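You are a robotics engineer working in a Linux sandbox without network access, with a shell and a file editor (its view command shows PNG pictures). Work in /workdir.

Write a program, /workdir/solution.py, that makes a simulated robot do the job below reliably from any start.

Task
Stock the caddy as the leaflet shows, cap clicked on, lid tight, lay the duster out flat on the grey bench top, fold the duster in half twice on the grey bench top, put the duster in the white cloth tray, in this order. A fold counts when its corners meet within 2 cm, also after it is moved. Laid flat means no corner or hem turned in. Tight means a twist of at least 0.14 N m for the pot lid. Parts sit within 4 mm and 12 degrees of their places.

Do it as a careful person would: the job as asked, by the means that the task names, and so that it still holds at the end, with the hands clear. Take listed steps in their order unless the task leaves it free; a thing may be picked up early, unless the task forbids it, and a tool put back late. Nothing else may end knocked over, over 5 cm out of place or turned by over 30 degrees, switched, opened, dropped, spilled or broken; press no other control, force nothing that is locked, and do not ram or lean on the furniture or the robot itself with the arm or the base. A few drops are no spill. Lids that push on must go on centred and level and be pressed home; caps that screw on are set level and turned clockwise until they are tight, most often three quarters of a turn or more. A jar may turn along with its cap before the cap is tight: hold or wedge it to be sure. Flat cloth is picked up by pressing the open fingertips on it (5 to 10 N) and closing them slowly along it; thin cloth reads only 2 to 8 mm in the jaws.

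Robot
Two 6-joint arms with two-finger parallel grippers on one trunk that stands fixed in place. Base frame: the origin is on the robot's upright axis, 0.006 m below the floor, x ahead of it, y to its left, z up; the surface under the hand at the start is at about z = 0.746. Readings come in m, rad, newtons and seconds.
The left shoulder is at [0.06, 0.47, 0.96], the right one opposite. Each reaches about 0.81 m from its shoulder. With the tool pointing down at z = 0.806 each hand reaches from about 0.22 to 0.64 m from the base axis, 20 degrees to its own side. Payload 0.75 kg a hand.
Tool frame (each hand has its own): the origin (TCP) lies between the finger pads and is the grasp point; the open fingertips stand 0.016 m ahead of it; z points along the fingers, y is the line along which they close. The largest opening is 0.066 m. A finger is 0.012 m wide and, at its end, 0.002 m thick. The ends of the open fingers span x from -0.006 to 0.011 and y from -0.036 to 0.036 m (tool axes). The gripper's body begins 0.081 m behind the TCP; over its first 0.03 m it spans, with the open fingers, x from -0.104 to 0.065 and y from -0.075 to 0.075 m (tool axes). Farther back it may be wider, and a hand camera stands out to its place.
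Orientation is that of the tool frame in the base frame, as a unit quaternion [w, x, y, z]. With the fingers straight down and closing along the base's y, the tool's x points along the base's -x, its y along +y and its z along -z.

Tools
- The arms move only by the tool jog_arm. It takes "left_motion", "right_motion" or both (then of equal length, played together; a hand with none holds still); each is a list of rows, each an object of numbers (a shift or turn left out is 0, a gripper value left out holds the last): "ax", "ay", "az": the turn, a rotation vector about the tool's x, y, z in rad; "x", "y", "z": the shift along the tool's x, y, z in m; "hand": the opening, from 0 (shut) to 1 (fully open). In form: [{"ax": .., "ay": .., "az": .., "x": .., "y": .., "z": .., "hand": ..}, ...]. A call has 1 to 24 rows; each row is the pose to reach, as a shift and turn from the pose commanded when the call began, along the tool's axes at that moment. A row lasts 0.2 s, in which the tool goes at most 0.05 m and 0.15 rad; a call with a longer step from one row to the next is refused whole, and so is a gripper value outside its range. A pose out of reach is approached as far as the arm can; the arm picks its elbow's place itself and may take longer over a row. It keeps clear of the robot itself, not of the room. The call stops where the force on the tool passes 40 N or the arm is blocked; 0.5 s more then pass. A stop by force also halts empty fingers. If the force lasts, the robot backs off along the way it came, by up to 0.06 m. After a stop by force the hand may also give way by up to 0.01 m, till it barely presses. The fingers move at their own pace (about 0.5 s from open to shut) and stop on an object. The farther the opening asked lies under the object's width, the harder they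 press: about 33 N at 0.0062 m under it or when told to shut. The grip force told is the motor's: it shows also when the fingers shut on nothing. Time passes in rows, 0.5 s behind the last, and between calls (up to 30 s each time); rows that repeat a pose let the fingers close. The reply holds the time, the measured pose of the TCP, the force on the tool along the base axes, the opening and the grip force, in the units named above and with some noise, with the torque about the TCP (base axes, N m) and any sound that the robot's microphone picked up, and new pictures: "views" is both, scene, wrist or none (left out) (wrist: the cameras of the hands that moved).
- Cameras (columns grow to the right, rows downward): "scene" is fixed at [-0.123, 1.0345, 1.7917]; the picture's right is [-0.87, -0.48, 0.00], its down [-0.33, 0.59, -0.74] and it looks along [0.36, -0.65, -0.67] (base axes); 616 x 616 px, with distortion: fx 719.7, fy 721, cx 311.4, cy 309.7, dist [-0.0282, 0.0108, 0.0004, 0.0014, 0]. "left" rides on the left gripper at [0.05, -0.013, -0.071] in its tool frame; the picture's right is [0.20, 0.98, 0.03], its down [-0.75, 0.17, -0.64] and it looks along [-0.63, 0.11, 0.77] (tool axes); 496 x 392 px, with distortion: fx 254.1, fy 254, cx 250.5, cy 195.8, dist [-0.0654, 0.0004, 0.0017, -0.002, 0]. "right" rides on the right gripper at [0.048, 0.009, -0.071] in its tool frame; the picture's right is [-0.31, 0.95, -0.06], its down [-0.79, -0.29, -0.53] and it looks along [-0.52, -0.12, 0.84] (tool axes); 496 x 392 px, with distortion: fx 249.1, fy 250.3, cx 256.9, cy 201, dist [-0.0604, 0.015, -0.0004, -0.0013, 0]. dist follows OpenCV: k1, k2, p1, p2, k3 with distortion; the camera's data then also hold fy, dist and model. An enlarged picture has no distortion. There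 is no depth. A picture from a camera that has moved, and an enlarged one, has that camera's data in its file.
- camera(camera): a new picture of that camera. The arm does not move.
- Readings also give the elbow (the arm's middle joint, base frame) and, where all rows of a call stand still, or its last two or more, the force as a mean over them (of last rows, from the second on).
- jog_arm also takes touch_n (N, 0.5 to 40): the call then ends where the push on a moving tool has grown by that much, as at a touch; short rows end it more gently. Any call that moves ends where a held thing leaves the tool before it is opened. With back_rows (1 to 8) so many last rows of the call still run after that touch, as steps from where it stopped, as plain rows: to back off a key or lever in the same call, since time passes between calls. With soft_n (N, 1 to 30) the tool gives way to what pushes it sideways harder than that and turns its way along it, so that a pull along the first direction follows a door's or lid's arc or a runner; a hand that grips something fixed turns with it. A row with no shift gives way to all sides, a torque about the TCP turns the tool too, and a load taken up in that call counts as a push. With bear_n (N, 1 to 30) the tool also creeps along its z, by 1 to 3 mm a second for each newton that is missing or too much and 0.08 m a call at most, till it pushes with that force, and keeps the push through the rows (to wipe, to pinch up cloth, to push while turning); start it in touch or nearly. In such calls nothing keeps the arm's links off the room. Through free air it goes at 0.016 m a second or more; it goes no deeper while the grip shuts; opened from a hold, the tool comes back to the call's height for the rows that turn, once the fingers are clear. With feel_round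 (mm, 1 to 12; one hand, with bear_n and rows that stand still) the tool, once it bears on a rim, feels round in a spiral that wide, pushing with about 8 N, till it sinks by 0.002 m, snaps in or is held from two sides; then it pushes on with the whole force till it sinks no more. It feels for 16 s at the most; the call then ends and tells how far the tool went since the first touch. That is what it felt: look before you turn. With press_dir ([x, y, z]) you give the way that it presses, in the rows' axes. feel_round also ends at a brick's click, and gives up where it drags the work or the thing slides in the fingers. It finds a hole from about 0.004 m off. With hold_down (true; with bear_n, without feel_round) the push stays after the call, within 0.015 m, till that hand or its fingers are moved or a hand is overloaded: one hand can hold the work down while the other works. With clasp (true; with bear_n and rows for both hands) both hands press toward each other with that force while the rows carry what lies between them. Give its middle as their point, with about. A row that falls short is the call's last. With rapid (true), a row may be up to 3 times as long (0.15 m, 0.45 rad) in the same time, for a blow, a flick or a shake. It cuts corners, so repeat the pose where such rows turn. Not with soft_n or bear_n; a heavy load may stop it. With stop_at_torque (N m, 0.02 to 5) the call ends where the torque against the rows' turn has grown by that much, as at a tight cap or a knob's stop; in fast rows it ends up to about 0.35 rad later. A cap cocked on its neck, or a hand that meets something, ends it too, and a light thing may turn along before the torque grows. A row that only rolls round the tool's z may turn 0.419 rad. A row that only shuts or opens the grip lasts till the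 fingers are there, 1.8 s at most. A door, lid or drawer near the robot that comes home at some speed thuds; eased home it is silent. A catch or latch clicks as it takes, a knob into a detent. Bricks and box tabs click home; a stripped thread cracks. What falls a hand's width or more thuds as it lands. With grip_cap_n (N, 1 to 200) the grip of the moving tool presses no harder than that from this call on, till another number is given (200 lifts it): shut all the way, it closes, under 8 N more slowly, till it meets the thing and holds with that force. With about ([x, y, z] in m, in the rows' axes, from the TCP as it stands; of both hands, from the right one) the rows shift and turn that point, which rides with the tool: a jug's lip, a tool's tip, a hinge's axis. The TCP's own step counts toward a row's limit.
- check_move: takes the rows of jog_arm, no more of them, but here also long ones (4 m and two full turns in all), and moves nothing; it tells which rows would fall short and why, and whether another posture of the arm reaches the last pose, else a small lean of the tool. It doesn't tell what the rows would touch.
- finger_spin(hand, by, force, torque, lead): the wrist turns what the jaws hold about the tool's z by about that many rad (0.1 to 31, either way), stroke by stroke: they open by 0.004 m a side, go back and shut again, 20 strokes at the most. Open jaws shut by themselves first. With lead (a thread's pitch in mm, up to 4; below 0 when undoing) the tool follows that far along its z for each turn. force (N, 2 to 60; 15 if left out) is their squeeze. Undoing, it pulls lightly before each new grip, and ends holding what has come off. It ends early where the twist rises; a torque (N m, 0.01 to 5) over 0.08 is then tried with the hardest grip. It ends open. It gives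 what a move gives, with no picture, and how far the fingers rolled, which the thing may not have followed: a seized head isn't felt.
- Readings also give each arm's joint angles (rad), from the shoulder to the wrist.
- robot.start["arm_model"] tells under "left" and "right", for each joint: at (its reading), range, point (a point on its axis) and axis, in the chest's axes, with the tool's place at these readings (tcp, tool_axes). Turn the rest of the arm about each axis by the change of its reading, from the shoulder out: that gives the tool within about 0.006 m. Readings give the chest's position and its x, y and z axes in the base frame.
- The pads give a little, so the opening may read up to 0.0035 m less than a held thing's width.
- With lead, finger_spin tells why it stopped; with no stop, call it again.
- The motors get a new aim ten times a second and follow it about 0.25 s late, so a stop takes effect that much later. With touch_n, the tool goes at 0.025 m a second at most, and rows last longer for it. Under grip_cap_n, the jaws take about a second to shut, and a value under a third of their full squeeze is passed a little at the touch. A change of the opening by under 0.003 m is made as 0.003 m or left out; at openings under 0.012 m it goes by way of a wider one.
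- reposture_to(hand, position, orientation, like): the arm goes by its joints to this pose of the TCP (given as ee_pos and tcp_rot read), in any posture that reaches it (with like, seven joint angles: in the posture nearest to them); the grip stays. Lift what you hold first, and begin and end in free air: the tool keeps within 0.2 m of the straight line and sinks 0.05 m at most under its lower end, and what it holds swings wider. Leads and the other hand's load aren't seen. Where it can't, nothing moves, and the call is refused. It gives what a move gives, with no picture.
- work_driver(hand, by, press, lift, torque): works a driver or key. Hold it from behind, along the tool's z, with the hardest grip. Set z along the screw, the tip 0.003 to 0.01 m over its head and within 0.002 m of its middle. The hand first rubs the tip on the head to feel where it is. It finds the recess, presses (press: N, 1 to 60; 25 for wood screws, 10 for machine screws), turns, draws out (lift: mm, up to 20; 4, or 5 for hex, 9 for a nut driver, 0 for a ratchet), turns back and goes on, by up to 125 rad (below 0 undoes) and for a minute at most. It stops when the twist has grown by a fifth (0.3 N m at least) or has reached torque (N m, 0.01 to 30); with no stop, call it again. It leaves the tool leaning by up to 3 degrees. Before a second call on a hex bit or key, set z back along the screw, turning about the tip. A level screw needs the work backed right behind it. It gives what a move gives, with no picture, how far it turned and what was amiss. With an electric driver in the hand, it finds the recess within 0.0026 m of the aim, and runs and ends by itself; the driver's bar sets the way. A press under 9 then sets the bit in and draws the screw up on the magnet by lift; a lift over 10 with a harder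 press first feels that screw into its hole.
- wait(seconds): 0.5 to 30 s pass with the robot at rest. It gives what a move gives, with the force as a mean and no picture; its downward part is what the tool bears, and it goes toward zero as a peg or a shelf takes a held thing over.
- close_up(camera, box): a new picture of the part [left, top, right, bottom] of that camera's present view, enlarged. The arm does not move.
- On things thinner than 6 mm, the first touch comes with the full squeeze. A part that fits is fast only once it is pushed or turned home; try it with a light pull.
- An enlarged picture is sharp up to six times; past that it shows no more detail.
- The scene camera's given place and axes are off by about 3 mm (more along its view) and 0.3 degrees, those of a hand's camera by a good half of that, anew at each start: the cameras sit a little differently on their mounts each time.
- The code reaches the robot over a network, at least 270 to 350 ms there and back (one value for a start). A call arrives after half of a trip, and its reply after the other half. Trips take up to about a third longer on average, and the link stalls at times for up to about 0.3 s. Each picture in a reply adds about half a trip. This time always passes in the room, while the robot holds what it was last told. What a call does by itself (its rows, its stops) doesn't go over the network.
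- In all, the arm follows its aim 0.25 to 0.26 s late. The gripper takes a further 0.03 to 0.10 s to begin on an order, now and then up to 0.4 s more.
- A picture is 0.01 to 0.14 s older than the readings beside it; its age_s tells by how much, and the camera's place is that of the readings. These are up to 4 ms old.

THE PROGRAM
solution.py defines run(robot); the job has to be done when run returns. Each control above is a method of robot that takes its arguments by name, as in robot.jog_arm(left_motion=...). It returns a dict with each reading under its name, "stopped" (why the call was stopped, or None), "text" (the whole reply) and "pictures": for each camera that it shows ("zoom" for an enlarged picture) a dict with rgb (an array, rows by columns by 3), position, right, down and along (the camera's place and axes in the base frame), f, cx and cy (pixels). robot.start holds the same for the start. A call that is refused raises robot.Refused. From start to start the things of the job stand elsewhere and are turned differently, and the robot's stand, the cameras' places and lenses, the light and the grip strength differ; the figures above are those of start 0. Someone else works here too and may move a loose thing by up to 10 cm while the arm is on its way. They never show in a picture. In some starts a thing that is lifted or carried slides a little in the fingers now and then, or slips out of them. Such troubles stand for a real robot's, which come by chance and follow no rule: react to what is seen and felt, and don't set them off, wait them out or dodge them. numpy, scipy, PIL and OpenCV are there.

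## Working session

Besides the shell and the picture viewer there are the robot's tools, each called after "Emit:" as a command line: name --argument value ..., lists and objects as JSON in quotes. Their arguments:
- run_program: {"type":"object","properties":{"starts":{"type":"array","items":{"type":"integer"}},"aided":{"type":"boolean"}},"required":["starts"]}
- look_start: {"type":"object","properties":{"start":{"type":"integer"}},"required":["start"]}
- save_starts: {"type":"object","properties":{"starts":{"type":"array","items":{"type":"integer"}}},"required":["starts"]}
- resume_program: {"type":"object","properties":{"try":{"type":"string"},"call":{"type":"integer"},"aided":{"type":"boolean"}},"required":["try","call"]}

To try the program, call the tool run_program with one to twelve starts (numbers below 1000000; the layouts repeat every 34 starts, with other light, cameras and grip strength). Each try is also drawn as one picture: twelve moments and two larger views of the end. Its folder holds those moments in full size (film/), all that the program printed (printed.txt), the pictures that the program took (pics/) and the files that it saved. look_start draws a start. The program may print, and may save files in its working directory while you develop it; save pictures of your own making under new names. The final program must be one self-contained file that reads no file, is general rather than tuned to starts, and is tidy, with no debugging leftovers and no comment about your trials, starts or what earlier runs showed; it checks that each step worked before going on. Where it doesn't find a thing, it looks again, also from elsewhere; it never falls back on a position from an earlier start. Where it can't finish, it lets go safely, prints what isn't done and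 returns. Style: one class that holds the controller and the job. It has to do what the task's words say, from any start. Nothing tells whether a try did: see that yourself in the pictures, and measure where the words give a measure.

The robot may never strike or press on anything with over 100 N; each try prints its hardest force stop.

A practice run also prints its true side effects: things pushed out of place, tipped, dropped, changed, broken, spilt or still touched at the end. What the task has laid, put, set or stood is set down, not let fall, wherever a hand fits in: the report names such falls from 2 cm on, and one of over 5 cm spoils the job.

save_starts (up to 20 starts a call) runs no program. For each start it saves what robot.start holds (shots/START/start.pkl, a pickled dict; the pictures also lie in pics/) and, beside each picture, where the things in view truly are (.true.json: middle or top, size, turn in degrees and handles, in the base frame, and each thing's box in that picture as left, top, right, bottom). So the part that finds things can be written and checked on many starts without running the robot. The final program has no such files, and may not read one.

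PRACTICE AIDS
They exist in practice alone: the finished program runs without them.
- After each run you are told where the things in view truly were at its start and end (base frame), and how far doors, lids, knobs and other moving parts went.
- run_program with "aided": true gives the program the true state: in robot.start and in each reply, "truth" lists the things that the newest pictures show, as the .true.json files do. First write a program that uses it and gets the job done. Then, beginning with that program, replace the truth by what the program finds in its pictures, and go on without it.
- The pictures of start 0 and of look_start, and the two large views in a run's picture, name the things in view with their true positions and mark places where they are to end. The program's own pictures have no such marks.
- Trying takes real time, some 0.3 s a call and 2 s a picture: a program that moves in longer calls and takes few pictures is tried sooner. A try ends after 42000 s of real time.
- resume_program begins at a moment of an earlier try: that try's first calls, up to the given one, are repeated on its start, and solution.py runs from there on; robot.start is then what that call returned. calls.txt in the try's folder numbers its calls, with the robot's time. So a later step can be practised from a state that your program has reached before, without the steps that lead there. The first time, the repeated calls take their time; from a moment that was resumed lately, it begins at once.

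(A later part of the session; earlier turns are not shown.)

```bash
cd /workdir && cat > tmp/gap.py <<'EOF'
"""gap.py RUNGLOB: own corners relative to the lowest one in the cloth's frame: u = along long side (outward at the far end), v = outward across the open side"""
import sys,glob,re,numpy as np,itertools
rows={}
for g in sys.argv[1:]:
  for r in sorted(glob.glob('runs/'+g)):
    seq=[]
    for l in open(r+'/notes.txt'):
        if ' cloth area' in l and '[[' in l:
            c=np.array(eval(re.search(r'\[\[.*\]\]',l)[0]),float);o=float(re.search(r'\| \(([\d.]+)',l)[1]);n=l[1:].split()[0]
            s=re.search(r'sides \[(.*?)\] dent (\d+)',l);seq.append((n,o,c,' '.join(s[1].replace('.','').split())+' d'+s[2]))
        if ' LAY ' in l: seq=[]
        if 'tow ' in l and 'towed' not in l: seq.append('tow')
    out=[];order=None;towed=False;last=None
    for e in seq:
        if e=='tow': towed=True;continue
        n,o,c,s=e;D=lambda a,b:np.linalg.norm(c[a]-c[b])
        if D(0,3)<60 and D(1,2)<60 and D(0,1)>300:
            lo=(0,1) if c[0,2]+c[1,2]<c[2,2]+c[3,2] else (3,2);hi=(3,2) if lo==(0,1) else (0,1)
            d=c[lo[1]]-c[lo[0]];k=int(d[0]>0) if abs(d[0])>abs(d[1]) else int(d[1]<0)
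            order=[lo[k],hi[k],hi[1-k],lo[1-k]];u=c[order[0]]-c[order[3]];u=u[:2]/np.linalg.norm(u[:2]);R=np.array([u,[-u[1],u[0]]])
            f=np.r_[R@(c[order[1]]-c[order[0]])[:2],R@(c[order[2]]-c[order[3]])[:2]];tag='f1' if abs(u[0])<.7 else 'sw'
            out.append(f'{tag} {n} [{s}] far %d,%d near %d,%d'%tuple(f)+' max %d'%max(D(0,3),D(1,2)));rows.setdefault(tag,{})[r]=f;last=None
        elif order and max(D(a,b) for a,b in itertools.combinations(range(4),2))<70:
            p=c[order];m=max(D(a,b) for a,b in itertools.combinations(range(4),2))
            if last is None:
                f=((p[1:]-p[0])[:,:2]@R.T).ravel();rows.setdefault('f2',{})[r]=f
                out.append(f'f2 {n} [{s}] '+'%d,%d %d,%d %d,%d'%tuple(f)+f' z{p[:,2].astype(int)} max {m:.0f}');last=1
            else: out[-1]+=f' {"T" if towed else ""}{m:.0f}'
    if out: print(r[5:],'\n     '.join(out))
for k,v in rows.items():
    v=np.array(list(v.values()));print(k,len(v),'mean',v.mean(0).round(1),'sd',v.std(0).round(1))
EOF
export PYTHONPATH=$PYTHONPATH:.; python tmp/gap.py '117*' '12[2-5]*'
```

```text
117_start76 f1 493 [360 141 361 139 d10] far 4,-5 near 8,7 max 18
     sw 504 [358 143 357 143 d13] far 3,-5 near 9,9 max 19
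     f2 535 [183 159 178 146 d15] 3,-3 4,3 14,-18 z[1 1 1 7] max 25 24 21 21 21 T19
117_start80 f1 861 [360 138 357 142 d7] far 0,3 near 8,17 max 21
     sw 872 [361 139 358 141 d8] far 0,5 near 8,18 max 21
     f2 903 [172 139 178 148 d10] -1,5 0,5 9,-22 z[ 0  0  3 11] max 33 33 30 T21
117_start89 f1 626 [362 140 355 136 d7] far 3,-3 near 4,7 max 13
     sw 636 [362 142 360 141 d7] far 3,-1 near 5,13 max 14
     f2 667 [175 146 182 141 d8] 3,0 6,0 12,-18 z[ 1 11 15 12] max 25 25 21 T14
117_start92 f1 585 [362 139 362 140 d10] far 3,-4 near 8,15 max 17
     sw 595 [361 140 363 142 d8] far 3,-3 near 6,15 max 16
117_start98 f1 540 [362 139 359 137 d11] far 3,0 near 9,6 max 18
     sw 550 [360 137 361 142 d11] far 2,0 near 9,7 max 19
     f2 583 [173 142 185 145 d12] 2,0 -2,-1 11,-17 z[ 1  1  5 14] max 25 25 23 T23
122_start93 sw 589 [360 140 352 140 d12] far 4,0 near 7,5 max 9
     f2 632 [185 144 172 143 d6] 4,0 -2,2 6,-4 z[1 2 5 6] max 11
123_start86 f1 773 [359 142 363 137 d10] far 3,-6 near 7,8 max 12
125_start86 f1 779 [360 140 362 139 d7] far 5,-11 near 7,13 max 15
     sw 789 [358 139 363 144 d9] far 5,-10 near 5,13 max 15
     f2 839 [178 147 179 147 d12] 5,-9 -2,-2 15,-16 z[1 2 8 6] max 24 24 25 26 T20
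f1 7 mean [ 3.4 -4.2  7.7 11. ] sd [1.6 4.5 1.4 3.9]
sw 7 mean [ 3.3 -2.6  7.6 11.8] sd [1.2 4.5 1.3 4. ]
f2 6 mean [  3.   -1.5   0.6   1.2  11.6 -16.5] sd [2.  4.7 3.4 2.9 3.1 5.6]
```

```bash
cd /workdir && cat > tmp/e.py <<'EOF'
from dev.ed import *
sub('src/10_head.py','np.array([-0.001, -0.008, 0.0])), (-0.15, 0.075, np.array([0.006, 0.0, 0.0]))]','np.array([-0.005, -0.002, 0.0])), (-0.15, 0.075, np.array([0.003, 0.0, 0.0]))]')
EOF
export PYTHONPATH=$PYTHONPATH:.; python tmp/e.py; python build.py tmp/y4.py
```

```text
UNKNOWN in_tool
unused: {'work'} set()
```

Emit:
run_program --starts '[102,103,104,105,106,107,108,109,110,111,112,113]' --aided true

```text
start 102: the program ran to its end; ended at 1074 s after 549 calls; force stops 0; side effects: none; picture: runs/126_start102/film.png
truly, at the start (base frame, m): care caddy middle [0.351, 0.375, 0.754], turned -105.0 degrees; spray can middle [0.549, 0.209, 0.79], turned -88.0 degrees; grease pot middle [0.393, 0.125, 0.765], turned 38.0 degrees; oil bottle middle [0.457, 0.318, 0.789], turned -142.0 degrees; wire brush middle [0.394, -0.323, 0.758], turned 88.0 degrees; brass rod middle [0.359, -0.315, 0.757], turned -41.0 degrees; polishing stone middle [0.303, -0.321, 0.745], turned 27.0 degrees; can cap middle [0.494, 0.362, 0.753], turned -177.0 degrees; pot lid middle [0.371, -0.084, 0.745], turned 75.0 degrees; duster middle [0.515, -0.046, 0.756], its own corners [[0.411, 0.017, 0.74], [0.444, -0.11, 0.756], [0.574, -0.047, 0.74], [0.541, 0.076, 0.74]], 30% lying open; grey bench top top [0.578, -0.008, 0.739], turned -87.0 degrees; white cloth tray top [0.664, -0.303, 0.743], turned -114.0 degrees; tool rest middle [0.417, -0.324, 0.745], turned -91.0 degrees
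truly, at the end (base frame, m): care caddy middle [0.396, 0.432, 0.754], turned -110.0 degrees; spray can middle [0.434, 0.487, 0.797], turned -69.0 degrees; grease pot middle [0.394, 0.37, 0.772], turned -169.0 degrees; oil bottle middle [0.414, 0.432, 0.796], turned 141.0 degrees; wire brush middle [0.387, 0.503, 0.802], turned 79.0 degrees; brass rod middle [0.367, 0.447, 0.801], turned -48.0 degrees; polishing stone middle [0.346, 0.387, 0.796], turned 71.0 degrees; can cap middle [0.434, 0.487, 0.84], turned -174.0 degrees; pot lid middle [0.394, 0.37, 0.796], turned -117.0 degrees; duster middle [0.417, -0.008, 0.741], its own corners [[0.271, 0.154, 0.74], [0.302, -0.195, 0.743], [0.564, -0.157, 0.74], [0.536, 0.179, 0.74]], 98% lying open; grey bench top top [0.578, -0.008, 0.739], turned -87.0 degrees; white cloth tray top [0.664, -0.303, 0.743], turned -114.0 degrees; tool rest middle [0.417, -0.324, 0.745], turned -91.0 degrees; cloth tray middle [0.664, -0.303, 0.752], turned -114.0 degrees
Stopped: 'time'. Not done: lay out and fold the duster; put the duster in the tray; put the caddy back.

start 103: the program ran to its end; ended at 1252 s after 646 calls; force stops 0; side effects: none; picture: runs/126_start103/film.png
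truly, at the start (base frame, m): care caddy middle [0.512, 0.262, 0.752], turned -91.0 degrees; spray can middle [0.389, 0.443, 0.787], turned -151.0 degrees; grease pot middle [0.376, 0.179, 0.763], turned 153.0 degrees; oil bottle middle [0.534, 0.446, 0.787], turned 115.0 degrees; wire brush middle [0.391, -0.237, 0.756], turned -106.0 degrees; brass rod middle [0.348, -0.22, 0.755], turned 78.0 degrees; polishing stone middle [0.302, -0.239, 0.751], turned 76.0 degrees; can cap middle [0.351, 0.036, 0.75], turned 99.0 degrees; pot lid middle [0.379, -0.071, 0.743], turned 28.0 degrees; duster middle [0.553, -0.023, 0.754], its own corners [[0.468, 0.041, 0.738], [0.476, -0.074, 0.755], [0.621, -0.033, 0.738], [0.596, 0.089, 0.738]], 29% lying open; white cloth tray top [0.531, -0.371, 0.741], turned -106.0 degrees; tool rest middle [0.348, -0.194, 0.743], turned -104.0 degrees; cloth tray middle [0.531, -0.371, 0.749], turned -106.0 degrees
truly, at the end (base frame, m): care caddy middle [0.592, 0.394, 0.752], turned -95.0 degrees; spray can middle [0.616, 0.456, 0.794], turned -174.0 degrees; grease pot middle [0.603, 0.333, 0.77], turned -47.0 degrees; oil bottle middle [0.609, 0.397, 0.794], turned 34.0 degrees; wire brush middle [0.566, 0.46, 0.799], turned -15.0 degrees; brass rod middle [0.56, 0.401, 0.799], turned 2.0 degrees; polishing stone middle [0.554, 0.338, 0.794], turned -6.0 degrees; can cap middle [0.616, 0.456, 0.838], turned 119.0 degrees; pot lid middle [0.603, 0.333, 0.793], turned 83.0 degrees; duster middle [0.528, -0.385, 0.745], its own corners [[0.495, -0.281, 0.743], [0.499, -0.284, 0.743], [0.497, -0.284, 0.742], [0.488, -0.29, 0.754]], 27% lying open; grey bench top top [0.593, -0.043, 0.737], turned -88.0 degrees; white cloth tray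 top [0.531, -0.371, 0.741], turned -106.0 degrees; cloth tray middle [0.531, -0.371, 0.749], turned -106.0 degrees; tool rest middle [0.356, -0.193, 0.743], turned -104.0 degrees

start 104: the program ran to its end; ended at 1045 s after 540 calls; force stops 0; side effects: none; picture: runs/126_start104/film.png
truly, at the start (base frame, m): care caddy middle [0.539, 0.125, 0.749], turned 73.0 degrees; spray can middle [0.279, 0.244, 0.785], turned -31.0 degrees; grease pot middle [0.565, 0.261, 0.76], turned -95.0 degrees; oil bottle middle [0.491, 0.307, 0.784], turned -130.0 degrees; wire brush middle [0.338, -0.409, 0.748], turned -113.0 degrees; brass rod middle [0.312, -0.421, 0.752], turned -119.0 degrees; polishing stone middle [0.273, -0.429, 0.748], turned 64.0 degrees; can cap middle [0.334, 0.07, 0.748], turned -27.0 degrees; pot lid middle [0.303, -0.064, 0.74], turned -66.0 degrees; duster middle [0.46, -0.123, 0.753], its own corners [[0.376, -0.062, 0.735], [0.371, -0.173, 0.736], [0.54, -0.131, 0.735], [0.522, -0.009, 0.741]], 27% lying open; grey bench top top [0.556, -0.123, 0.734], turned -91.0 degrees; white cloth tray top [0.553, -0.366, 0.738], turned -108.0 degrees; cloth tray middle [0.553, -0.366, 0.747], turned -108.0 degrees; tool rest middle [0.3, -0.386, 0.74], turned -116.0 degrees
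truly, at the end (base frame, m): care caddy middle [0.504, 0.314, 0.749], turned 75.0 degrees; spray can middle [0.47, 0.256, 0.792], turned -23.0 degrees; grease pot middle [0.503, 0.374, 0.767], turned 107.0 degrees; oil bottle middle [0.486, 0.312, 0.791], turned 168.0 degrees; wire brush middle [0.518, 0.242, 0.797], turned -60.0 degrees; brass rod middle [0.533, 0.301, 0.796], turned 53.0 degrees; polishing stone middle [0.551, 0.361, 0.791], turned 76.0 degrees; can cap middle [0.47, 0.256, 0.835], turned -8.0 degrees; pot lid middle [0.503, 0.374, 0.791], turned 60.0 degrees; duster middle [0.433, -0.116, 0.738], its own corners [[0.254, 0.009, 0.737], [0.366, -0.323, 0.736], [0.606, -0.249, 0.735], [0.51, 0.092, 0.735]], 96% lying open; grey bench top top [0.556, -0.123, 0.734], turned -91.0 degrees; white cloth tray top [0.553, -0.366, 0.738], turned -108.0 degrees; tool rest middle [0.299, -0.384, 0.74], turned -116.0 degrees; cloth tray middle [0.553, -0.366, 0.747], turned -108.0 degrees; leaflet middle [0.77, 0.189, 0.867], turned -95.0 degrees
Stopped: 'time'. Not done: lay out and fold the duster; put the duster in the tray; put the caddy back.

start 105: the program ran to its end; ended at 1060 s after 561 calls; force stops 0; side effects: none; picture: runs/126_start105/film.png
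truly, at the start (base frame, m): care caddy middle [0.56, 0.248, 0.759], turned -86.0 degrees; spray can middle [0.459, 0.28, 0.794], turned -164.0 degrees; grease pot middle [0.317, 0.143, 0.77], turned 140.0 degrees; oil bottle middle [0.421, 0.415, 0.794], turned -47.0 degrees; wire brush middle [0.373, -0.386, 0.763], turned 16.0 degrees; brass rod middle [0.33, -0.399, 0.762], turned 158.0 degrees; polishing stone middle [0.287, -0.408, 0.756], turned -22.0 degrees; can cap middle [0.299, 0.298, 0.757], turned -24.0 degrees; pot lid middle [0.598, 0.078, 0.75], turned -112.0 degrees; duster middle [0.517, -0.079, 0.762], its own corners [[0.454, -0.006, 0.744], [0.416, -0.115, 0.744], [0.597, -0.099, 0.744], [0.584, 0.037, 0.744]], 30% lying open; grey bench top top [0.573, -0.074, 0.744], turned -91.0 degrees; white cloth tray top [0.659, -0.365, 0.748], turned -108.0 degrees; tool rest middle [0.355, -0.406, 0.75], turned -22.0 degrees
truly, at the end (base frame, m): care caddy middle [0.607, 0.371, 0.759], turned -90.0 degrees; spray can middle [0.626, 0.435, 0.801], turned -163.0 degrees; grease pot middle [0.625, 0.312, 0.777], turned -19.0 degrees; oil bottle middle [0.624, 0.376, 0.801], turned -118.0 degrees; wire brush middle [0.575, 0.434, 0.806], turned -10.0 degrees; brass rod middle [0.574, 0.376, 0.806], turned 67.0 degrees; polishing stone middle [0.577, 0.311, 0.801], turned 89.0 degrees; can cap middle [0.626, 0.435, 0.845], turned -13.0 degrees; pot lid middle [0.625, 0.312, 0.8], turned 61.0 degrees; duster middle [0.412, -0.034, 0.745], its own corners [[0.267, 0.126, 0.744], [0.286, -0.214, 0.745], [0.555, -0.208, 0.744], [0.536, 0.149, 0.746]], 98% lying open; grey bench top top [0.573, -0.074, 0.744], turned -91.0 degrees; white cloth tray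 top [0.659, -0.365, 0.748], turned -108.0 degrees; tool rest middle [0.356, -0.406, 0.75], turned -21.0 degrees; cloth tray middle [0.659, -0.365, 0.756], turned -108.0 degrees
Stopped: 'time'. Not done: lay out and fold the duster; put the duster in the tray; put the caddy back.

start 106: the program ran to its end; ended at 1004 s after 536 calls; force stops 0; side effects: none; picture: runs/126_start106/film.png
truly, at the start (base frame, m): care caddy middle [0.425, 0.247, 0.763], turned -98.0 degrees; spray can middle [0.463, 0.058, 0.799], turned 100.0 degrees; grease pot middle [0.431, 0.396, 0.774], turned -93.0 degrees; oil bottle middle [0.541, 0.053, 0.799], turned 35.0 degrees; wire brush middle [0.405, -0.429, 0.762], turned -107.0 degrees; brass rod middle [0.365, -0.414, 0.765], turned -141.0 degrees; polishing stone middle [0.32, -0.396, 0.761], turned -141.0 degrees; can cap middle [0.331, 0.033, 0.762], turned 38.0 degrees; pot lid middle [0.402, 0.01, 0.755], turned 143.0 degrees; duster middle [0.506, -0.115, 0.764], its own corners [[0.406, -0.084, 0.749], [0.425, -0.187, 0.765], [0.604, -0.095, 0.749], [0.52, 0.02, 0.749]], 36% lying open; grey bench top top [0.588, -0.106, 0.748], turned -87.0 degrees; white cloth tray top [0.615, -0.454, 0.752], turned -97.0 degrees; tool rest middle [0.357, -0.47, 0.754], turned -141.0 degrees; cloth tray middle [0.615, -0.454, 0.761], turned -97.0 degrees
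truly, at the end (base frame, m): care caddy middle [0.458, 0.349, 0.763], turned -96.0 degrees; spray can middle [0.482, 0.411, 0.806], turned 115.0 degrees; grease pot middle [0.47, 0.288, 0.781], turned 131.0 degrees; oil bottle middle [0.477, 0.351, 0.806], turned 126.0 degrees; wire brush middle [0.434, 0.415, 0.811], turned 82.0 degrees; brass rod middle [0.427, 0.356, 0.81], turned 49.0 degrees; polishing stone middle [0.422, 0.293, 0.805], turned 83.0 degrees; can cap middle [0.482, 0.411, 0.85], turned 66.0 degrees; pot lid middle [0.47, 0.288, 0.805], turned -81.0 degrees; duster middle [0.438, -0.095, 0.751], its own corners [[0.299, 0.043, 0.749], [0.367, -0.298, 0.756], [0.621, -0.216, 0.754], [0.507, 0.112, 0.75]], 92% lying open; grey bench top top [0.588, -0.106, 0.748], turned -87.0 degrees; white cloth tray top [0.615, -0.454, 0.752], turned -97.0 degrees; cloth tray middle [0.615, -0.454, 0.761], turned -97.0 degrees; tool rest middle [0.356, -0.47, 0.754], turned -141.0 degrees
Stopped: 'time'. Not done: lay out and fold the duster; put the duster in the tray; put the caddy back.

start 107: the program ran to its end; ended at 1006 s after 526 calls; force stops 0; side effects: none; picture: runs/126_start107/film.png
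truly, at the start (base frame, m): care caddy middle [0.59, 0.26, 0.751], turned -99.0 degrees; spray can middle [0.504, 0.235, 0.787], turned -144.0 degrees; grease pot middle [0.334, 0.009, 0.762], turned 47.0 degrees; oil bottle middle [0.426, 0.236, 0.786], turned -5.0 degrees; wire brush middle [0.337, -0.472, 0.753], turned 47.0 degrees; brass rod middle [0.3, -0.447, 0.751], turned 47.0 degrees; polishing stone middle [0.266, -0.418, 0.75], turned 47.0 degrees; can cap middle [0.42, 0.083, 0.75], turned 64.0 degrees; pot lid middle [0.515, 0.058, 0.742], turned -77.0 degrees; duster middle [0.461, -0.173, 0.753], its own corners [[0.348, -0.135, 0.737], [0.388, -0.242, 0.739], [0.538, -0.148, 0.737], [0.459, -0.051, 0.737]], 32% lying open; grey bench top top [0.573, -0.142, 0.736], turned -96.0 degrees; white cloth tray top [0.609, -0.366, 0.74], turned -101.0 degrees; tool rest middle [0.334, -0.408, 0.742], turned -133.0 degrees; cloth tray middle [0.609, -0.366, 0.749], turned -101.0 degrees
truly, at the end (base frame, m): care caddy middle [0.599, 0.305, 0.751], turned -108.0 degrees; spray can middle [0.636, 0.36, 0.794], turned -157.0 degrees; grease pot middle [0.598, 0.244, 0.769], turned -32.0 degrees; oil bottle middle [0.617, 0.304, 0.793], turned 66.0 degrees; wire brush middle [0.59, 0.375, 0.799], turned 117.0 degrees; brass rod middle [0.57, 0.318, 0.798], turned -47.0 degrees; polishing stone middle [0.552, 0.258, 0.793], turned -17.0 degrees; can cap middle [0.636, 0.36, 0.837], turned 71.0 degrees; pot lid middle [0.598, 0.244, 0.793], turned 96.0 degrees; duster middle [0.414, -0.039, 0.748], its own corners [[0.305, 0.117, 0.737], [0.308, -0.083, 0.75], [0.496, -0.097, 0.737], [0.534, 0.025, 0.737]], 46% lying open; grey bench top top [0.573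, -0.142, 0.736], turned -96.0 degrees; white cloth tray top [0.609, -0.366, 0.74], turned -101.0 degrees; leaflet middle [0.783, 0.121, 0.869], turned -94.0 degrees
Stopped: the arms are in each other's way. Not done: lay out and fold the duster; put the duster in the tray; put the caddy back.
The hands are not clear: the arms are in each other's way.

start 108: the program ran to its end; ended at 490 s after 229 calls; force stops 0; side effects: none; picture: runs/126_start108/film.png
truly, at the start (base frame, m): care caddy middle [0.533, 0.333, 0.754], turned -65.0 degrees; spray can middle [0.43, 0.216, 0.79], turned -158.0 degrees; grease pot middle [0.333, 0.168, 0.765], turned -125.0 degrees; oil bottle middle [0.65, -0.025, 0.789], turned 52.0 degrees; wire brush middle [0.41, -0.355, 0.758], turned 63.0 degrees; brass rod middle [0.367, -0.372, 0.756], turned 86.0 degrees; polishing stone middle [0.324, -0.382, 0.745], turned -134.0 degrees; can cap middle [0.313, 0.02, 0.753], turned 52.0 degrees; pot lid middle [0.531, 0.072, 0.746], turned -174.0 degrees; duster middle [0.533, -0.136, 0.759], its own corners [[0.479, -0.066, 0.74], [0.455, -0.179, 0.754], [0.59, -0.144, 0.74], [0.596, -0.026, 0.759]], 24% lying open; grey bench top top [0.605, -0.113, 0.739], turned -89.0 degrees; white cloth tray top [0.617, -0.453, 0.743], turned -113.0 degrees; tool rest middle [0.413, -0.337, 0.745], turned -94.0 degrees
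truly, at the end (base frame, m): care caddy middle [0.533, 0.333, 0.754], turned -65.0 degrees; spray can middle [0.523, 0.399, 0.797], turned -133.0 degrees; grease pot middle [0.333, 0.168, 0.765], turned -125.0 degrees; oil bottle middle [0.65, -0.025, 0.789], turned 52.0 degrees; wire brush middle [0.41, -0.355, 0.758], turned 63.0 degrees; brass rod middle [0.367, -0.372, 0.756], turned 86.0 degrees; polishing stone middle [0.324, -0.382, 0.745], turned -134.0 degrees; can cap middle [0.313, 0.02, 0.753], turned 52.0 degrees; pot lid middle [0.531, 0.072, 0.746], turned -174.0 degrees; duster middle [0.533, -0.136, 0.759], its own corners [[0.479, -0.066, 0.74], [0.455, -0.179, 0.754], [0.59, -0.144, 0.74], [0.596, -0.026, 0.759]], 24% lying open; grey bench top top [0.605, -0.113, 0.739], turned -89.0 degrees; white cloth tray top [0.617, -0.453, 0.743], turned -113.0 degrees; tool rest middle [0.413, -0.337, 0.745], turned -94.0 degrees; cloth tray middle [0.617, -0.453, 0.752], turned -113.0 degrees
Stopped: the oil is not where it was. Not done: put the oil in its place; put the pot in its place; put the cap in its place; put the lid in its place; tighten the lid; put the brush in its place; put the rod in its place; put the stone in its place; make room for the duster; lay out and fold the duster; put the duster in the tray; put the caddy back.

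start 109: the program ran to its end; ended at 1098 s after 599 calls; force stops 0; side effects: none; picture: runs/126_start109/film.png
truly, at the start (base frame, m): care caddy middle [0.524, 0.152, 0.745], turned -134.0 degrees; spray can middle [0.293, 0.064, 0.781], turned -52.0 degrees; grease pot middle [0.481, 0.358, 0.756], turned 159.0 degrees; oil bottle middle [0.299, -0.055, 0.78], turned -91.0 degrees; wire brush middle [0.409, -0.434, 0.749], turned 73.0 degrees; brass rod middle [0.354, -0.463, 0.748], turned 40.0 degrees; polishing stone middle [0.309, -0.467, 0.736], turned 35.0 degrees; can cap middle [0.35, 0.148, 0.744], turned 16.0 degrees; pot lid middle [0.397, -0.056, 0.736], turned -134.0 degrees; duster middle [0.565, -0.128, 0.747], its own corners [[0.438, -0.089, 0.731], [0.487, -0.194, 0.731], [0.644, -0.129, 0.731], [0.592, 0.0, 0.731]], 31% lying open; white cloth tray top [0.637, -0.463, 0.734], turned -91.0 degrees; tool rest middle [0.403, -0.42, 0.736], turned -69.0 degrees; cloth tray middle [0.637, -0.463, 0.743], turned -91.0 degrees
truly, at the end (base frame, m): care caddy middle [0.612, 0.322, 0.745], turned -102.0 degrees; spray can middle [0.643, 0.382, 0.788], turned -34.0 degrees; grease pot middle [0.618, 0.262, 0.763], turned 42.0 degrees; oil bottle middle [0.632, 0.323, 0.787], turned 26.0 degrees; wire brush middle [0.596, 0.391, 0.793], turned 0.0 degrees; brass rod middle [0.584, 0.334, 0.792], turned -30.0 degrees; polishing stone middle [0.57, 0.271, 0.787], turned 78.0 degrees; can cap middle [0.643, 0.382, 0.831], turned 33.0 degrees; pot lid middle [0.618, 0.262, 0.787], turned 51.0 degrees; duster middle [0.497, -0.196, 0.743], its own corners [[0.588, -0.25, 0.731], [0.509, -0.144, 0.731], [0.611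, -0.112, 0.731], [0.342, -0.284, 0.734]], 30% lying open; grey bench top top [0.61, -0.132, 0.73], turned -90.0 degrees; white cloth tray top [0.637, -0.463, 0.734], turned -91.0 degrees; tool rest middle [0.405, -0.42, 0.736], turned -69.0 degrees; cloth tray middle [0.637, -0.463, 0.743], turned -91.0 degrees; leaflet middle [0.788, 0.075, 0.863], turned -93.0 degrees
Stopped: 'time'. Not done: lay out and fold the duster; put the duster in the tray; put the caddy back.

start 110: the program ran to its end; ended at 1354 s after 713 calls; force stops 0; side effects: none; picture: runs/126_start110/film.png
truly, at the start (base frame, m): care caddy middle [0.529, 0.093, 0.764], turned -72.0 degrees; spray can middle [0.336, 0.237, 0.8], turned -8.0 degrees; grease pot middle [0.421, 0.26, 0.775], turned 59.0 degrees; oil bottle middle [0.279, -0.022, 0.8], turned -63.0 degrees; wire brush middle [0.43, -0.585, 0.762], turned -71.0 degrees; brass rod middle [0.387, -0.6, 0.767], turned 57.0 degrees; polishing stone middle [0.34, -0.6, 0.767], turned -23.0 degrees; can cap middle [0.357, 0.091, 0.763], turned 75.0 degrees; pot lid middle [0.395, -0.025, 0.756], turned 154.0 degrees; duster middle [0.503, -0.237, 0.766], its own corners [[0.412, -0.197, 0.75], [0.415, -0.308, 0.75], [0.589, -0.225, 0.75], [0.503, -0.114, 0.75]], 33% lying open; grey bench top top [0.589, -0.217, 0.75], turned -83.0 degrees; white cloth tray top [0.656, -0.576, 0.753], turned -98.0 degrees; tool rest middle [0.38, -0.623, 0.755], turned -123.0 degrees; leaflet middle [0.731, 0.074, 0.882], turned -90.0 degrees; cloth tray middle [0.656, -0.576, 0.762], turned -98.0 degrees
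truly, at the end (base frame, m): care caddy middle [0.554, 0.214, 0.764], turned -81.0 degrees; spray can middle [0.562, 0.279, 0.807], turned -2.0 degrees; grease pot middle [0.581, 0.158, 0.782], turned -97.0 degrees; oil bottle middle [0.571, 0.22, 0.807], turned -78.0 degrees; wire brush middle [0.514, 0.271, 0.812], turned 9.0 degrees; brass rod middle [0.521, 0.215, 0.811], turned 43.0 degrees; polishing stone middle [0.53, 0.152, 0.806], turned 98.0 degrees; can cap middle [0.562, 0.279, 0.851], turned 94.0 degrees; pot lid middle [0.581, 0.158, 0.806], turned -89.0 degrees; duster middle [0.433, -0.172, 0.751], its own corners [[0.252, -0.041, 0.75], [0.358, -0.38, 0.753], [0.617, -0.302, 0.75], [0.508, 0.036, 0.75]], 100% lying open; grey bench top top [0.589, -0.217, 0.75], turned -83.0 degrees; white cloth tray top [0.656, -0.576, 0.753], turned -98.0 degrees; tool rest middle [0.38, -0.623, 0.755], turned -123.0 degrees
Stopped: 'time'. Not done: lay out and fold the duster; put the duster in the tray; put the caddy back.

start 111: the program ran to its end; ended at 1161 s after 595 calls; force stops 0; side effects: none; picture: runs/126_start111/film.png
truly, at the start (base frame, m): care caddy middle [0.519, 0.358, 0.764], turned -4.0 degrees; spray can middle [0.482, 0.166, 0.8], turned -88.0 degrees; grease pot middle [0.334, 0.264, 0.775], turned 148.0 degrees; oil bottle middle [0.537, 0.14, 0.799], turned -92.0 degrees; wire brush middle [0.404, -0.327, 0.764], turned 24.0 degrees; brass rod middle [0.362, -0.314, 0.767], turned 25.0 degrees; polishing stone middle [0.32, -0.298, 0.762], turned 24.0 degrees; can cap middle [0.668, 0.075, 0.763], turned -101.0 degrees; pot lid middle [0.434, 0.068, 0.756], turned -84.0 degrees; duster middle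 [0.522, -0.125, 0.767], its own corners [[0.451, -0.054, 0.75], [0.447, -0.183, 0.751], [0.599, -0.138, 0.75], [0.618, -0.037, 0.764]], 28% lying open; grey bench top top [0.615, -0.087, 0.749], turned -89.0 degrees; white cloth tray top [0.608, -0.398, 0.753], turned -108.0 degrees; tool rest middle [0.38, -0.283, 0.755], turned -156.0 degrees
truly, at the end (base frame, m): care caddy middle [0.387, 0.408, 0.764], turned -3.0 degrees; spray can middle [0.323, 0.429, 0.807], turned -62.0 degrees; grease pot middle [0.446, 0.423, 0.782], turned 42.0 degrees; oil bottle middle [0.383, 0.425, 0.806], turned -60.0 degrees; wire brush middle [0.321, 0.381, 0.812], turned -7.0 degrees; brass rod middle [0.379, 0.377, 0.811], turned 14.0 degrees; polishing stone middle [0.444, 0.373, 0.806], turned -2.0 degrees; can cap middle [0.323, 0.429, 0.85], turned 34.0 degrees; pot lid middle [0.446, 0.423, 0.806], turned 89.0 degrees; duster middle [0.607, -0.409, 0.758], its own corners [[0.581, -0.307, 0.759], [0.578, -0.309, 0.756], [0.575, -0.307, 0.754], [0.575, -0.312, 0.762]], 26% lying open; grey bench top top [0.615, -0.087, 0.749], turned -89.0 degrees; white cloth tray top [0.608, -0.398, 0.753], turned -108.0 degrees; cloth tray middle [0.608, -0.398, 0.762], turned -108.0 degrees; tool rest middle [0.378, -0.282, 0.755], turned -157.0 degrees

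start 112: the program ran to its end; ended at 1085 s after 564 calls; force stops 0; side effects: none; picture: runs/126_start112/film.png
truly, at the start (base frame, m): care caddy middle [0.536, 0.245, 0.754], turned -79.0 degrees; spray can middle [0.428, 0.235, 0.79], turned -88.0 degrees; grease pot middle [0.364, 0.055, 0.765], turned -120.0 degrees; oil bottle middle [0.434, -0.025, 0.789], turned 90.0 degrees; wire brush middle [0.397, -0.353, 0.755], turned 116.0 degrees; brass rod middle [0.357, -0.346, 0.757], turned 106.0 degrees; polishing stone middle [0.308, -0.366, 0.745], turned 38.0 degrees; can cap middle [0.314, 0.115, 0.753], turned -160.0 degrees; pot lid middle [0.415, 0.313, 0.745], turned 8.0 degrees; duster middle [0.498, -0.13, 0.759], its own corners [[0.427, -0.069, 0.74], [0.423, -0.193, 0.746], [0.57, -0.126, 0.74], [0.545, -0.009, 0.74]], 28% lying open; grey bench top top [0.57, -0.095, 0.739], turned -85.0 degrees; white cloth tray top [0.627, -0.348, 0.743], turned -72.0 degrees; tool rest middle [0.375, -0.306, 0.745], turned -64.0 degrees
truly, at the end (base frame, m): care caddy middle [0.564, 0.341, 0.754], turned -87.0 degrees; spray can middle [0.579, 0.406, 0.797], turned -85.0 degrees; grease pot middle [0.586, 0.283, 0.772], turned 70.0 degrees; oil bottle middle [0.582, 0.346, 0.796], turned -165.0 degrees; wire brush middle [0.53, 0.403, 0.802], turned 107.0 degrees; brass rod middle [0.533, 0.344, 0.801], turned 0.0 degrees; polishing stone middle [0.539, 0.28, 0.796], turned 3.0 degrees; can cap middle [0.579, 0.406, 0.84], turned -137.0 degrees; pot lid middle [0.586, 0.283, 0.796], turned 98.0 degrees; duster middle [0.432, 0.122, 0.753], its own corners [[0.399, 0.12, 0.74], [0.334, 0.135, 0.74], [0.379, 0.126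, 0.746], [0.519, 0.049, 0.74]], 30% lying open; grey bench top top [0.57, -0.095, 0.739], turned -85.0 degrees; white cloth tray top [0.627, -0.348, 0.743], turned -72.0 degrees; cloth tray middle [0.627, -0.348, 0.752], turned -72.0 degrees; tool rest middle [0.37, -0.307, 0.745], turned -64.0 degrees
Stopped: 'time'. Not done: lay out and fold the duster; put the duster in the tray; put the caddy back.

start 113: the program ran to its end; ended at 1280 s after 695 calls; force stops 0; side effects: none; picture: runs/126_start113/film.png
truly, at the start (base frame, m): care caddy middle [0.56, 0.292, 0.764], turned -86.0 degrees; spray can middle [0.35, 0.332, 0.8], turned -1.0 degrees; grease pot middle [0.4, 0.181, 0.775], turned -61.0 degrees; oil bottle middle [0.41, 0.07, 0.799], turned 102.0 degrees; wire brush middle [0.35, -0.285, 0.768], turned 117.0 degrees; brass rod middle [0.291, -0.304, 0.767], turned 100.0 degrees; polishing stone middle [0.239, -0.301, 0.755], turned 7.0 degrees; can cap middle [0.433, 0.276, 0.762], turned 25.0 degrees; pot lid middle [0.555, 0.141, 0.755], turned 148.0 degrees; duster middle [0.428, -0.028, 0.768], its own corners [[0.34, 0.032, 0.75], [0.33, -0.066, 0.756], [0.518, -0.013, 0.75], [0.427, 0.072, 0.784]], 30% lying open; grey bench top top [0.553, -0.052, 0.749], turned -96.0 degrees; white cloth tray top [0.491, -0.425, 0.753], turned -117.0 degrees; tool rest middle [0.32, -0.263, 0.755], turned -57.0 degrees
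truly, at the end (base frame, m): care caddy middle [0.574, 0.313, 0.764], turned -99.0 degrees; spray can middle [0.603, 0.374, 0.807], turned 2.0 degrees; grease pot middle [0.584, 0.252, 0.782], turned -124.0 degrees; oil bottle middle [0.593, 0.316, 0.806], turned 97.0 degrees; wire brush middle [0.553, 0.382, 0.812], turned 5.0 degrees; brass rod middle [0.543, 0.323, 0.811], turned 58.0 degrees; polishing stone middle [0.534, 0.26, 0.806], turned -98.0 degrees; can cap middle [0.603, 0.374, 0.85], turned 30.0 degrees; pot lid middle [0.584, 0.252, 0.806], turned -92.0 degrees; duster middle [0.492, -0.438, 0.757], its own corners [[0.488, -0.332, 0.756], [0.486, -0.335, 0.756], [0.485, -0.332, 0.754], [0.479, -0.336, 0.765]], 27% lying open; grey bench top top [0.553, -0.052, 0.749], turned -96.0 degrees; white cloth tray top [0.491, -0.425, 0.753], turned -117.0 degrees; cloth tray middle [0.491, -0.425, 0.761], turned -117.0 degrees; tool rest middle [0.346, -0.262, 0.755], turned -57.0 degrees
```

```bash
cd /workdir; export PYTHONPATH=$PYTHONPATH:.; python tmp/gap.py '126*'; bash tmp/n.sh '126*' 'FAILED|NO GRIP|NO HOLD|Error' 130
```

```text
126_start103 f1 551 [363 138 358 139 d6] far 1,-4 near 1,1 max 10
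     sw 562 [361 139 357 140 d5] far 0,-4 near 0,0 max 6
     f2 612 [179 144 176 143 d6] 0,-4 0,0 -1,0 z[ 1  2  3 13] max 12 12 11 T17
126_start111 f1 501 [362 140 360 139 d7] far -3,-5 near 2,-1 max 6
     sw 511 [360 140 358 141 d7] far -4,-4 near 2,-1 max 6
     f2 561 [179 144 177 147 d6] -3,-3 -3,-4 0,-5 z[1 3 7 9] max 10 10 9 T9
126_start113 f1 570 [362 139 356 138 d5] far -4,-3 near 12,-13 max 28
     sw 580 [354 139 357 139 d7] far -4,-3 near 9,-11 max 25
     f2 630 [177 144 173 143 d6] -4,-2 -1,-2 0,-2 z[ 1  2  3 17] max 16 16 12 T13
f1 3 mean [-2.2 -4.4  5.4 -4.6] sd [2.3 1.  4.7 6. ]
sw 3 mean [-3.1 -4.2  3.9 -4.1] sd [2.4 0.7 4.2 5.3]
f2 3 mean [-3.2 -3.2 -1.9 -1.8 -0.2 -2.7] sd [1.7 0.7 1.5 2.1 0.6 2.8]
== 126_start102
[464 904.8] FAILED fold_duster the duster slipped out of the fingers
 if name == 'seen' and not self.folds and time.time() - self.t0 > V.get('limit', 1e9): raise KeyError('time')
KeyError: 'time'
== 126_start103
[127 214.1] FAILED ('cap',) the cap is not where it was
== 126_start104
 if name == 'seen' and not self.folds and time.time() - self.t0 > V.get('limit', 1e9): raise KeyError('time')
KeyError: 'time'
== 126_start105
[458 857.5] FAILED fold_duster stopped in row 3 (left hand): the held thing left the tool; the commanded pose is now the measured 
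 if name == 'seen' and not self.folds and time.time() - self.t0 > V.get('limit', 1e9): raise KeyError('time')
KeyError: 'time'
== 126_start106
[467 875.1] FAILED fold_duster stopped in row 11 (left hand): the held thing left the tool; the commanded pose is now the measured
 if name == 'seen' and not self.folds and time.time() - self.t0 > V.get('limit', 1e9): raise KeyError('time')
KeyError: 'time'
== 126_start107
[470 933.9] FAILED fold_duster the arms are in each other's way
[474 939.2] FAILED fold_duster the arms are in each other's way
[478 944.5] FAILED fold_duster the arms are in each other's way
[482 949.8] FAILED fold_duster the arms are in each other's way
[486 955.0] FAILED fold_duster the arms are in each other's way
[490 960.4] FAILED fold_duster the arms are in each other's way
[494 965.5] FAILED fold_duster the arms are in each other's way
[498 970.5] FAILED fold_duster the arms are in each other's way
[502 975.7] FAILED fold_duster the arms are in each other's way
[506 980.9] FAILED fold_duster the arms are in each other's way
[510 986.0] FAILED fold_duster the arms are in each other's way
[514 991.1] FAILED fold_duster the arms are in each other's way
 raise RuntimeError(trouble)
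RuntimeError: the arms are in each other's way
[518 996.1] FAILED withdraw the arms are in each other's way
[522 1001.2] FAILED withdraw the arms are in each other's way
[526 1006.3] FAILED withdraw the arms are in each other's way
== 126_start108
[82 137.0] FAILED ('oil',) the oil is not where it was
[93 163.2] FAILED ('oil',) the oil is not where it was
[104 189.3] FAILED ('oil',) the oil is not where it was
[115 215.6] FAILED ('oil',) the oil is not where it was
[126 241.8] FAILED ('oil',) the oil is not where it was
[137 268.2] FAILED ('oil',) the oil is not where it was
[148 294.2] FAILED ('oil',) the oil is not where it was
[159 320.3] FAILED ('oil',) the oil is not where it was
[170 346.6] FAILED ('oil',) the oil is not where it was
[181 372.6] FAILED ('oil',) the oil is not where it was
[192 399.0] FAILED ('oil',) the oil is not where it was
[203 425.1] FAILED ('oil',) the oil is not where it was
[214 451.4] FAILED ('oil',) the oil is not where it was
[224 476.0] FAILED ('oil',) the oil is not where it was
 raise RuntimeError(trouble)
RuntimeError: the oil is not where it was
== 126_start109
[114 170.6] FAILED ('pot',) the pot is not where it was
[493 899.9] FAILED fold_duster stopped in row 9 (left hand): the held thing left the tool; the commanded pose is now the measured 
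 if name == 'seen' and not self.folds and time.time() - self.t0 > V.get('limit', 1e9): raise KeyError('time')
KeyError: 'time'
== 126_start110
 if name == 'seen' and not self.folds and time.time() - self.t0 > V.get('limit', 1e9): raise KeyError('time')
KeyError: 'time'
== 126_start111
== 126_start112
[463 901.9] FAILED fold_duster the duster slipped out of the fingers
[474 925.6] FAILED fold_duster the duster is not where it was
[483 938.8] FAILED fold_duster the duster is not where it was
 if name == 'seen' and not self.folds and time.time() - self.t0 > V.get('limit', 1e9): raise KeyError('time')
KeyError: 'time'
== 126_start113
```

```bash
cd /workdir; export PYTHONPATH=$PYTHONPATH:.; python tmp/seq.py '126*'; grep -h 'MARK stocked\|MARK site' runs/126*/notes.txt | head -8; sed -n '/\[7[0-9] /,/\[93 /p' runs/126_start108/notes.txt | cut -c1-170 | head -30
```

```text
126_start102 >428:30/272 p>437:52/218 p>446:60/180 lX>472:58/200 lSf>496:95/60 fS>521:94/85 rLf>545:98/19
126_start103 >426:29/277 p>435:47/218 p>444:59/219 nL>477:95/41 fLf>502:99/4* >551:51/265 sw>562:51/270 >612:26/444 >618:26/444 >629:26/443 >642:27/443
126_start104 >410:27/268 p>419:37/247 p>429:46/244 p>438:60/251 nS>464:74/117 nLf>489:95/17 nL>513:96/18 nLf>536:96/21
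126_start105 >423:30/276 p>432:46/225 p>441:64/216 nX>470:27/348 p>479:30/308 p>488:34/309 nSf>509:86/109 fS>533:98/4* lLf>557:98/13
126_start106 >372:36/248 p>382:49/196 p>391:66/183 p>401:84/152 fS>427:76/130 nLf>457:85/104 nX>478:38/239 p>487:42/234 p>496:43/221 p>505:51/164 nLf>532:92/53
126_start107 >464:32/256
126_start108 
126_start109 >455:31/238 p>464:56/220 p>473:69/193 nX>501:77/134 lSf>526:99/14 lL>559:27/303 p>568:29/314 p>577:29/311 p>586:29/308 p>595:30/306
126_start110 >585:33/267 p>594:58/190 p>603:65/191 nL>629:84/65 p>639:82/60 p>649:81/66 p>659:89/63 nLf>684:97/12 nL>708:100/5*
126_start111 >380:28/277 p>389:47/259 p>399:51/252 nL>433:98/16 >501:51/267 sw>511:51/267 >561:25/439 >567:25/439 >578:26/439 >591:26/439
126_start112 >430:28/292 p>439:40/220 p>449:52/233 nX>472:28/426 pX>481:28/426 pX>490:28/426 p>499:30/422 p>513:32/417 nLf>551:29/414 p>560:30/425
126_start113 >416:30/282 p>425:57/181 p>434:63/182 nL>461:85/115 nSf>490:88/114 fL>520:99/13 >570:52/267 sw>580:51/266 >630:25/443 >636:25/443 >646:26/444 >659:27/443
[406 790.5] MARK stocked real 1288 cpu 38
[425 820.4] MARK site real 1347 cpu 42
[404 778.1] MARK stocked real 1210 cpu 39
[423 806.1] MARK site real 1268 cpu 43
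[388 753.1] MARK stocked real 1227 cpu 37
[407 783.8] MARK site real 1292 cpu 41
[401 750.6] MARK stocked real 1205 cpu 38
[420 779.9] MARK site real 1264 cpu 42
[70 115.0] track [0.24] True [-0.29  0.44  0.  ] ('vs truth', [-0.3, 0.4, 0.0], -65.0, 0)
[70 115.0] load can polish 0.5709 [ 0.6   0.38 -3.35]
[70 115.0]    fit [0.9 0.7] [ 0.6   0.12 -3.55] [ 0.34 -0.66 -0.  ] ('vs truth', [-0.5, 0.8, 0.8], -132.0, 0)
[72 119.7] over [ 0.68 -0.2   3.87] [ 0.12  0.55  1.49  0.08  1.13 -0.08]
[73 121.6] down [ 0.05  1.2  -3.95] [ 1.3 -0.7  1.1]
[74 123.2] sink [ 0.59  0.49 14.35] [ 0.  -0.5  1.2]
[75 125.0] sink [-0.09  0.37  5.34] [ 0.9 -0.3  1.1]
[76 126.8] sink [1.25 0.14 1.1 ] [-0.5 -0.2  7.4]
[80 132.4] track [0.86] True [ 0.36 -0.44  0.  ] ('vs truth', [0.1, 0.0, 0.0], -65.0, 0)
[80 132.4] seat can 0.5625 [ 0.63  0.48 -2.8 ] 1.6077 ('vs truth', [-0.7, -0.4, -0.5], -133.0, 0)
[80 132.4] MARK part real 212 cpu 10
[80 132.4] far grip oil [-5.08  0.   56.19]
[82 137.0] FAILED ('oil',) the oil is not where it was
[90 152.3] confirm oil scene 0.9564 0.9091 [653.43 -27.16 735.33] 0.0 ('vs truth', [-1.6, -0.1, -0.0], 52.0, 0)
[90 152.3]    first 0.9109
[90 152.3] far grip oil [-5.08  0.   56.19]
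[93 163.2] FAILED ('oil',) the oil is not where it was
```

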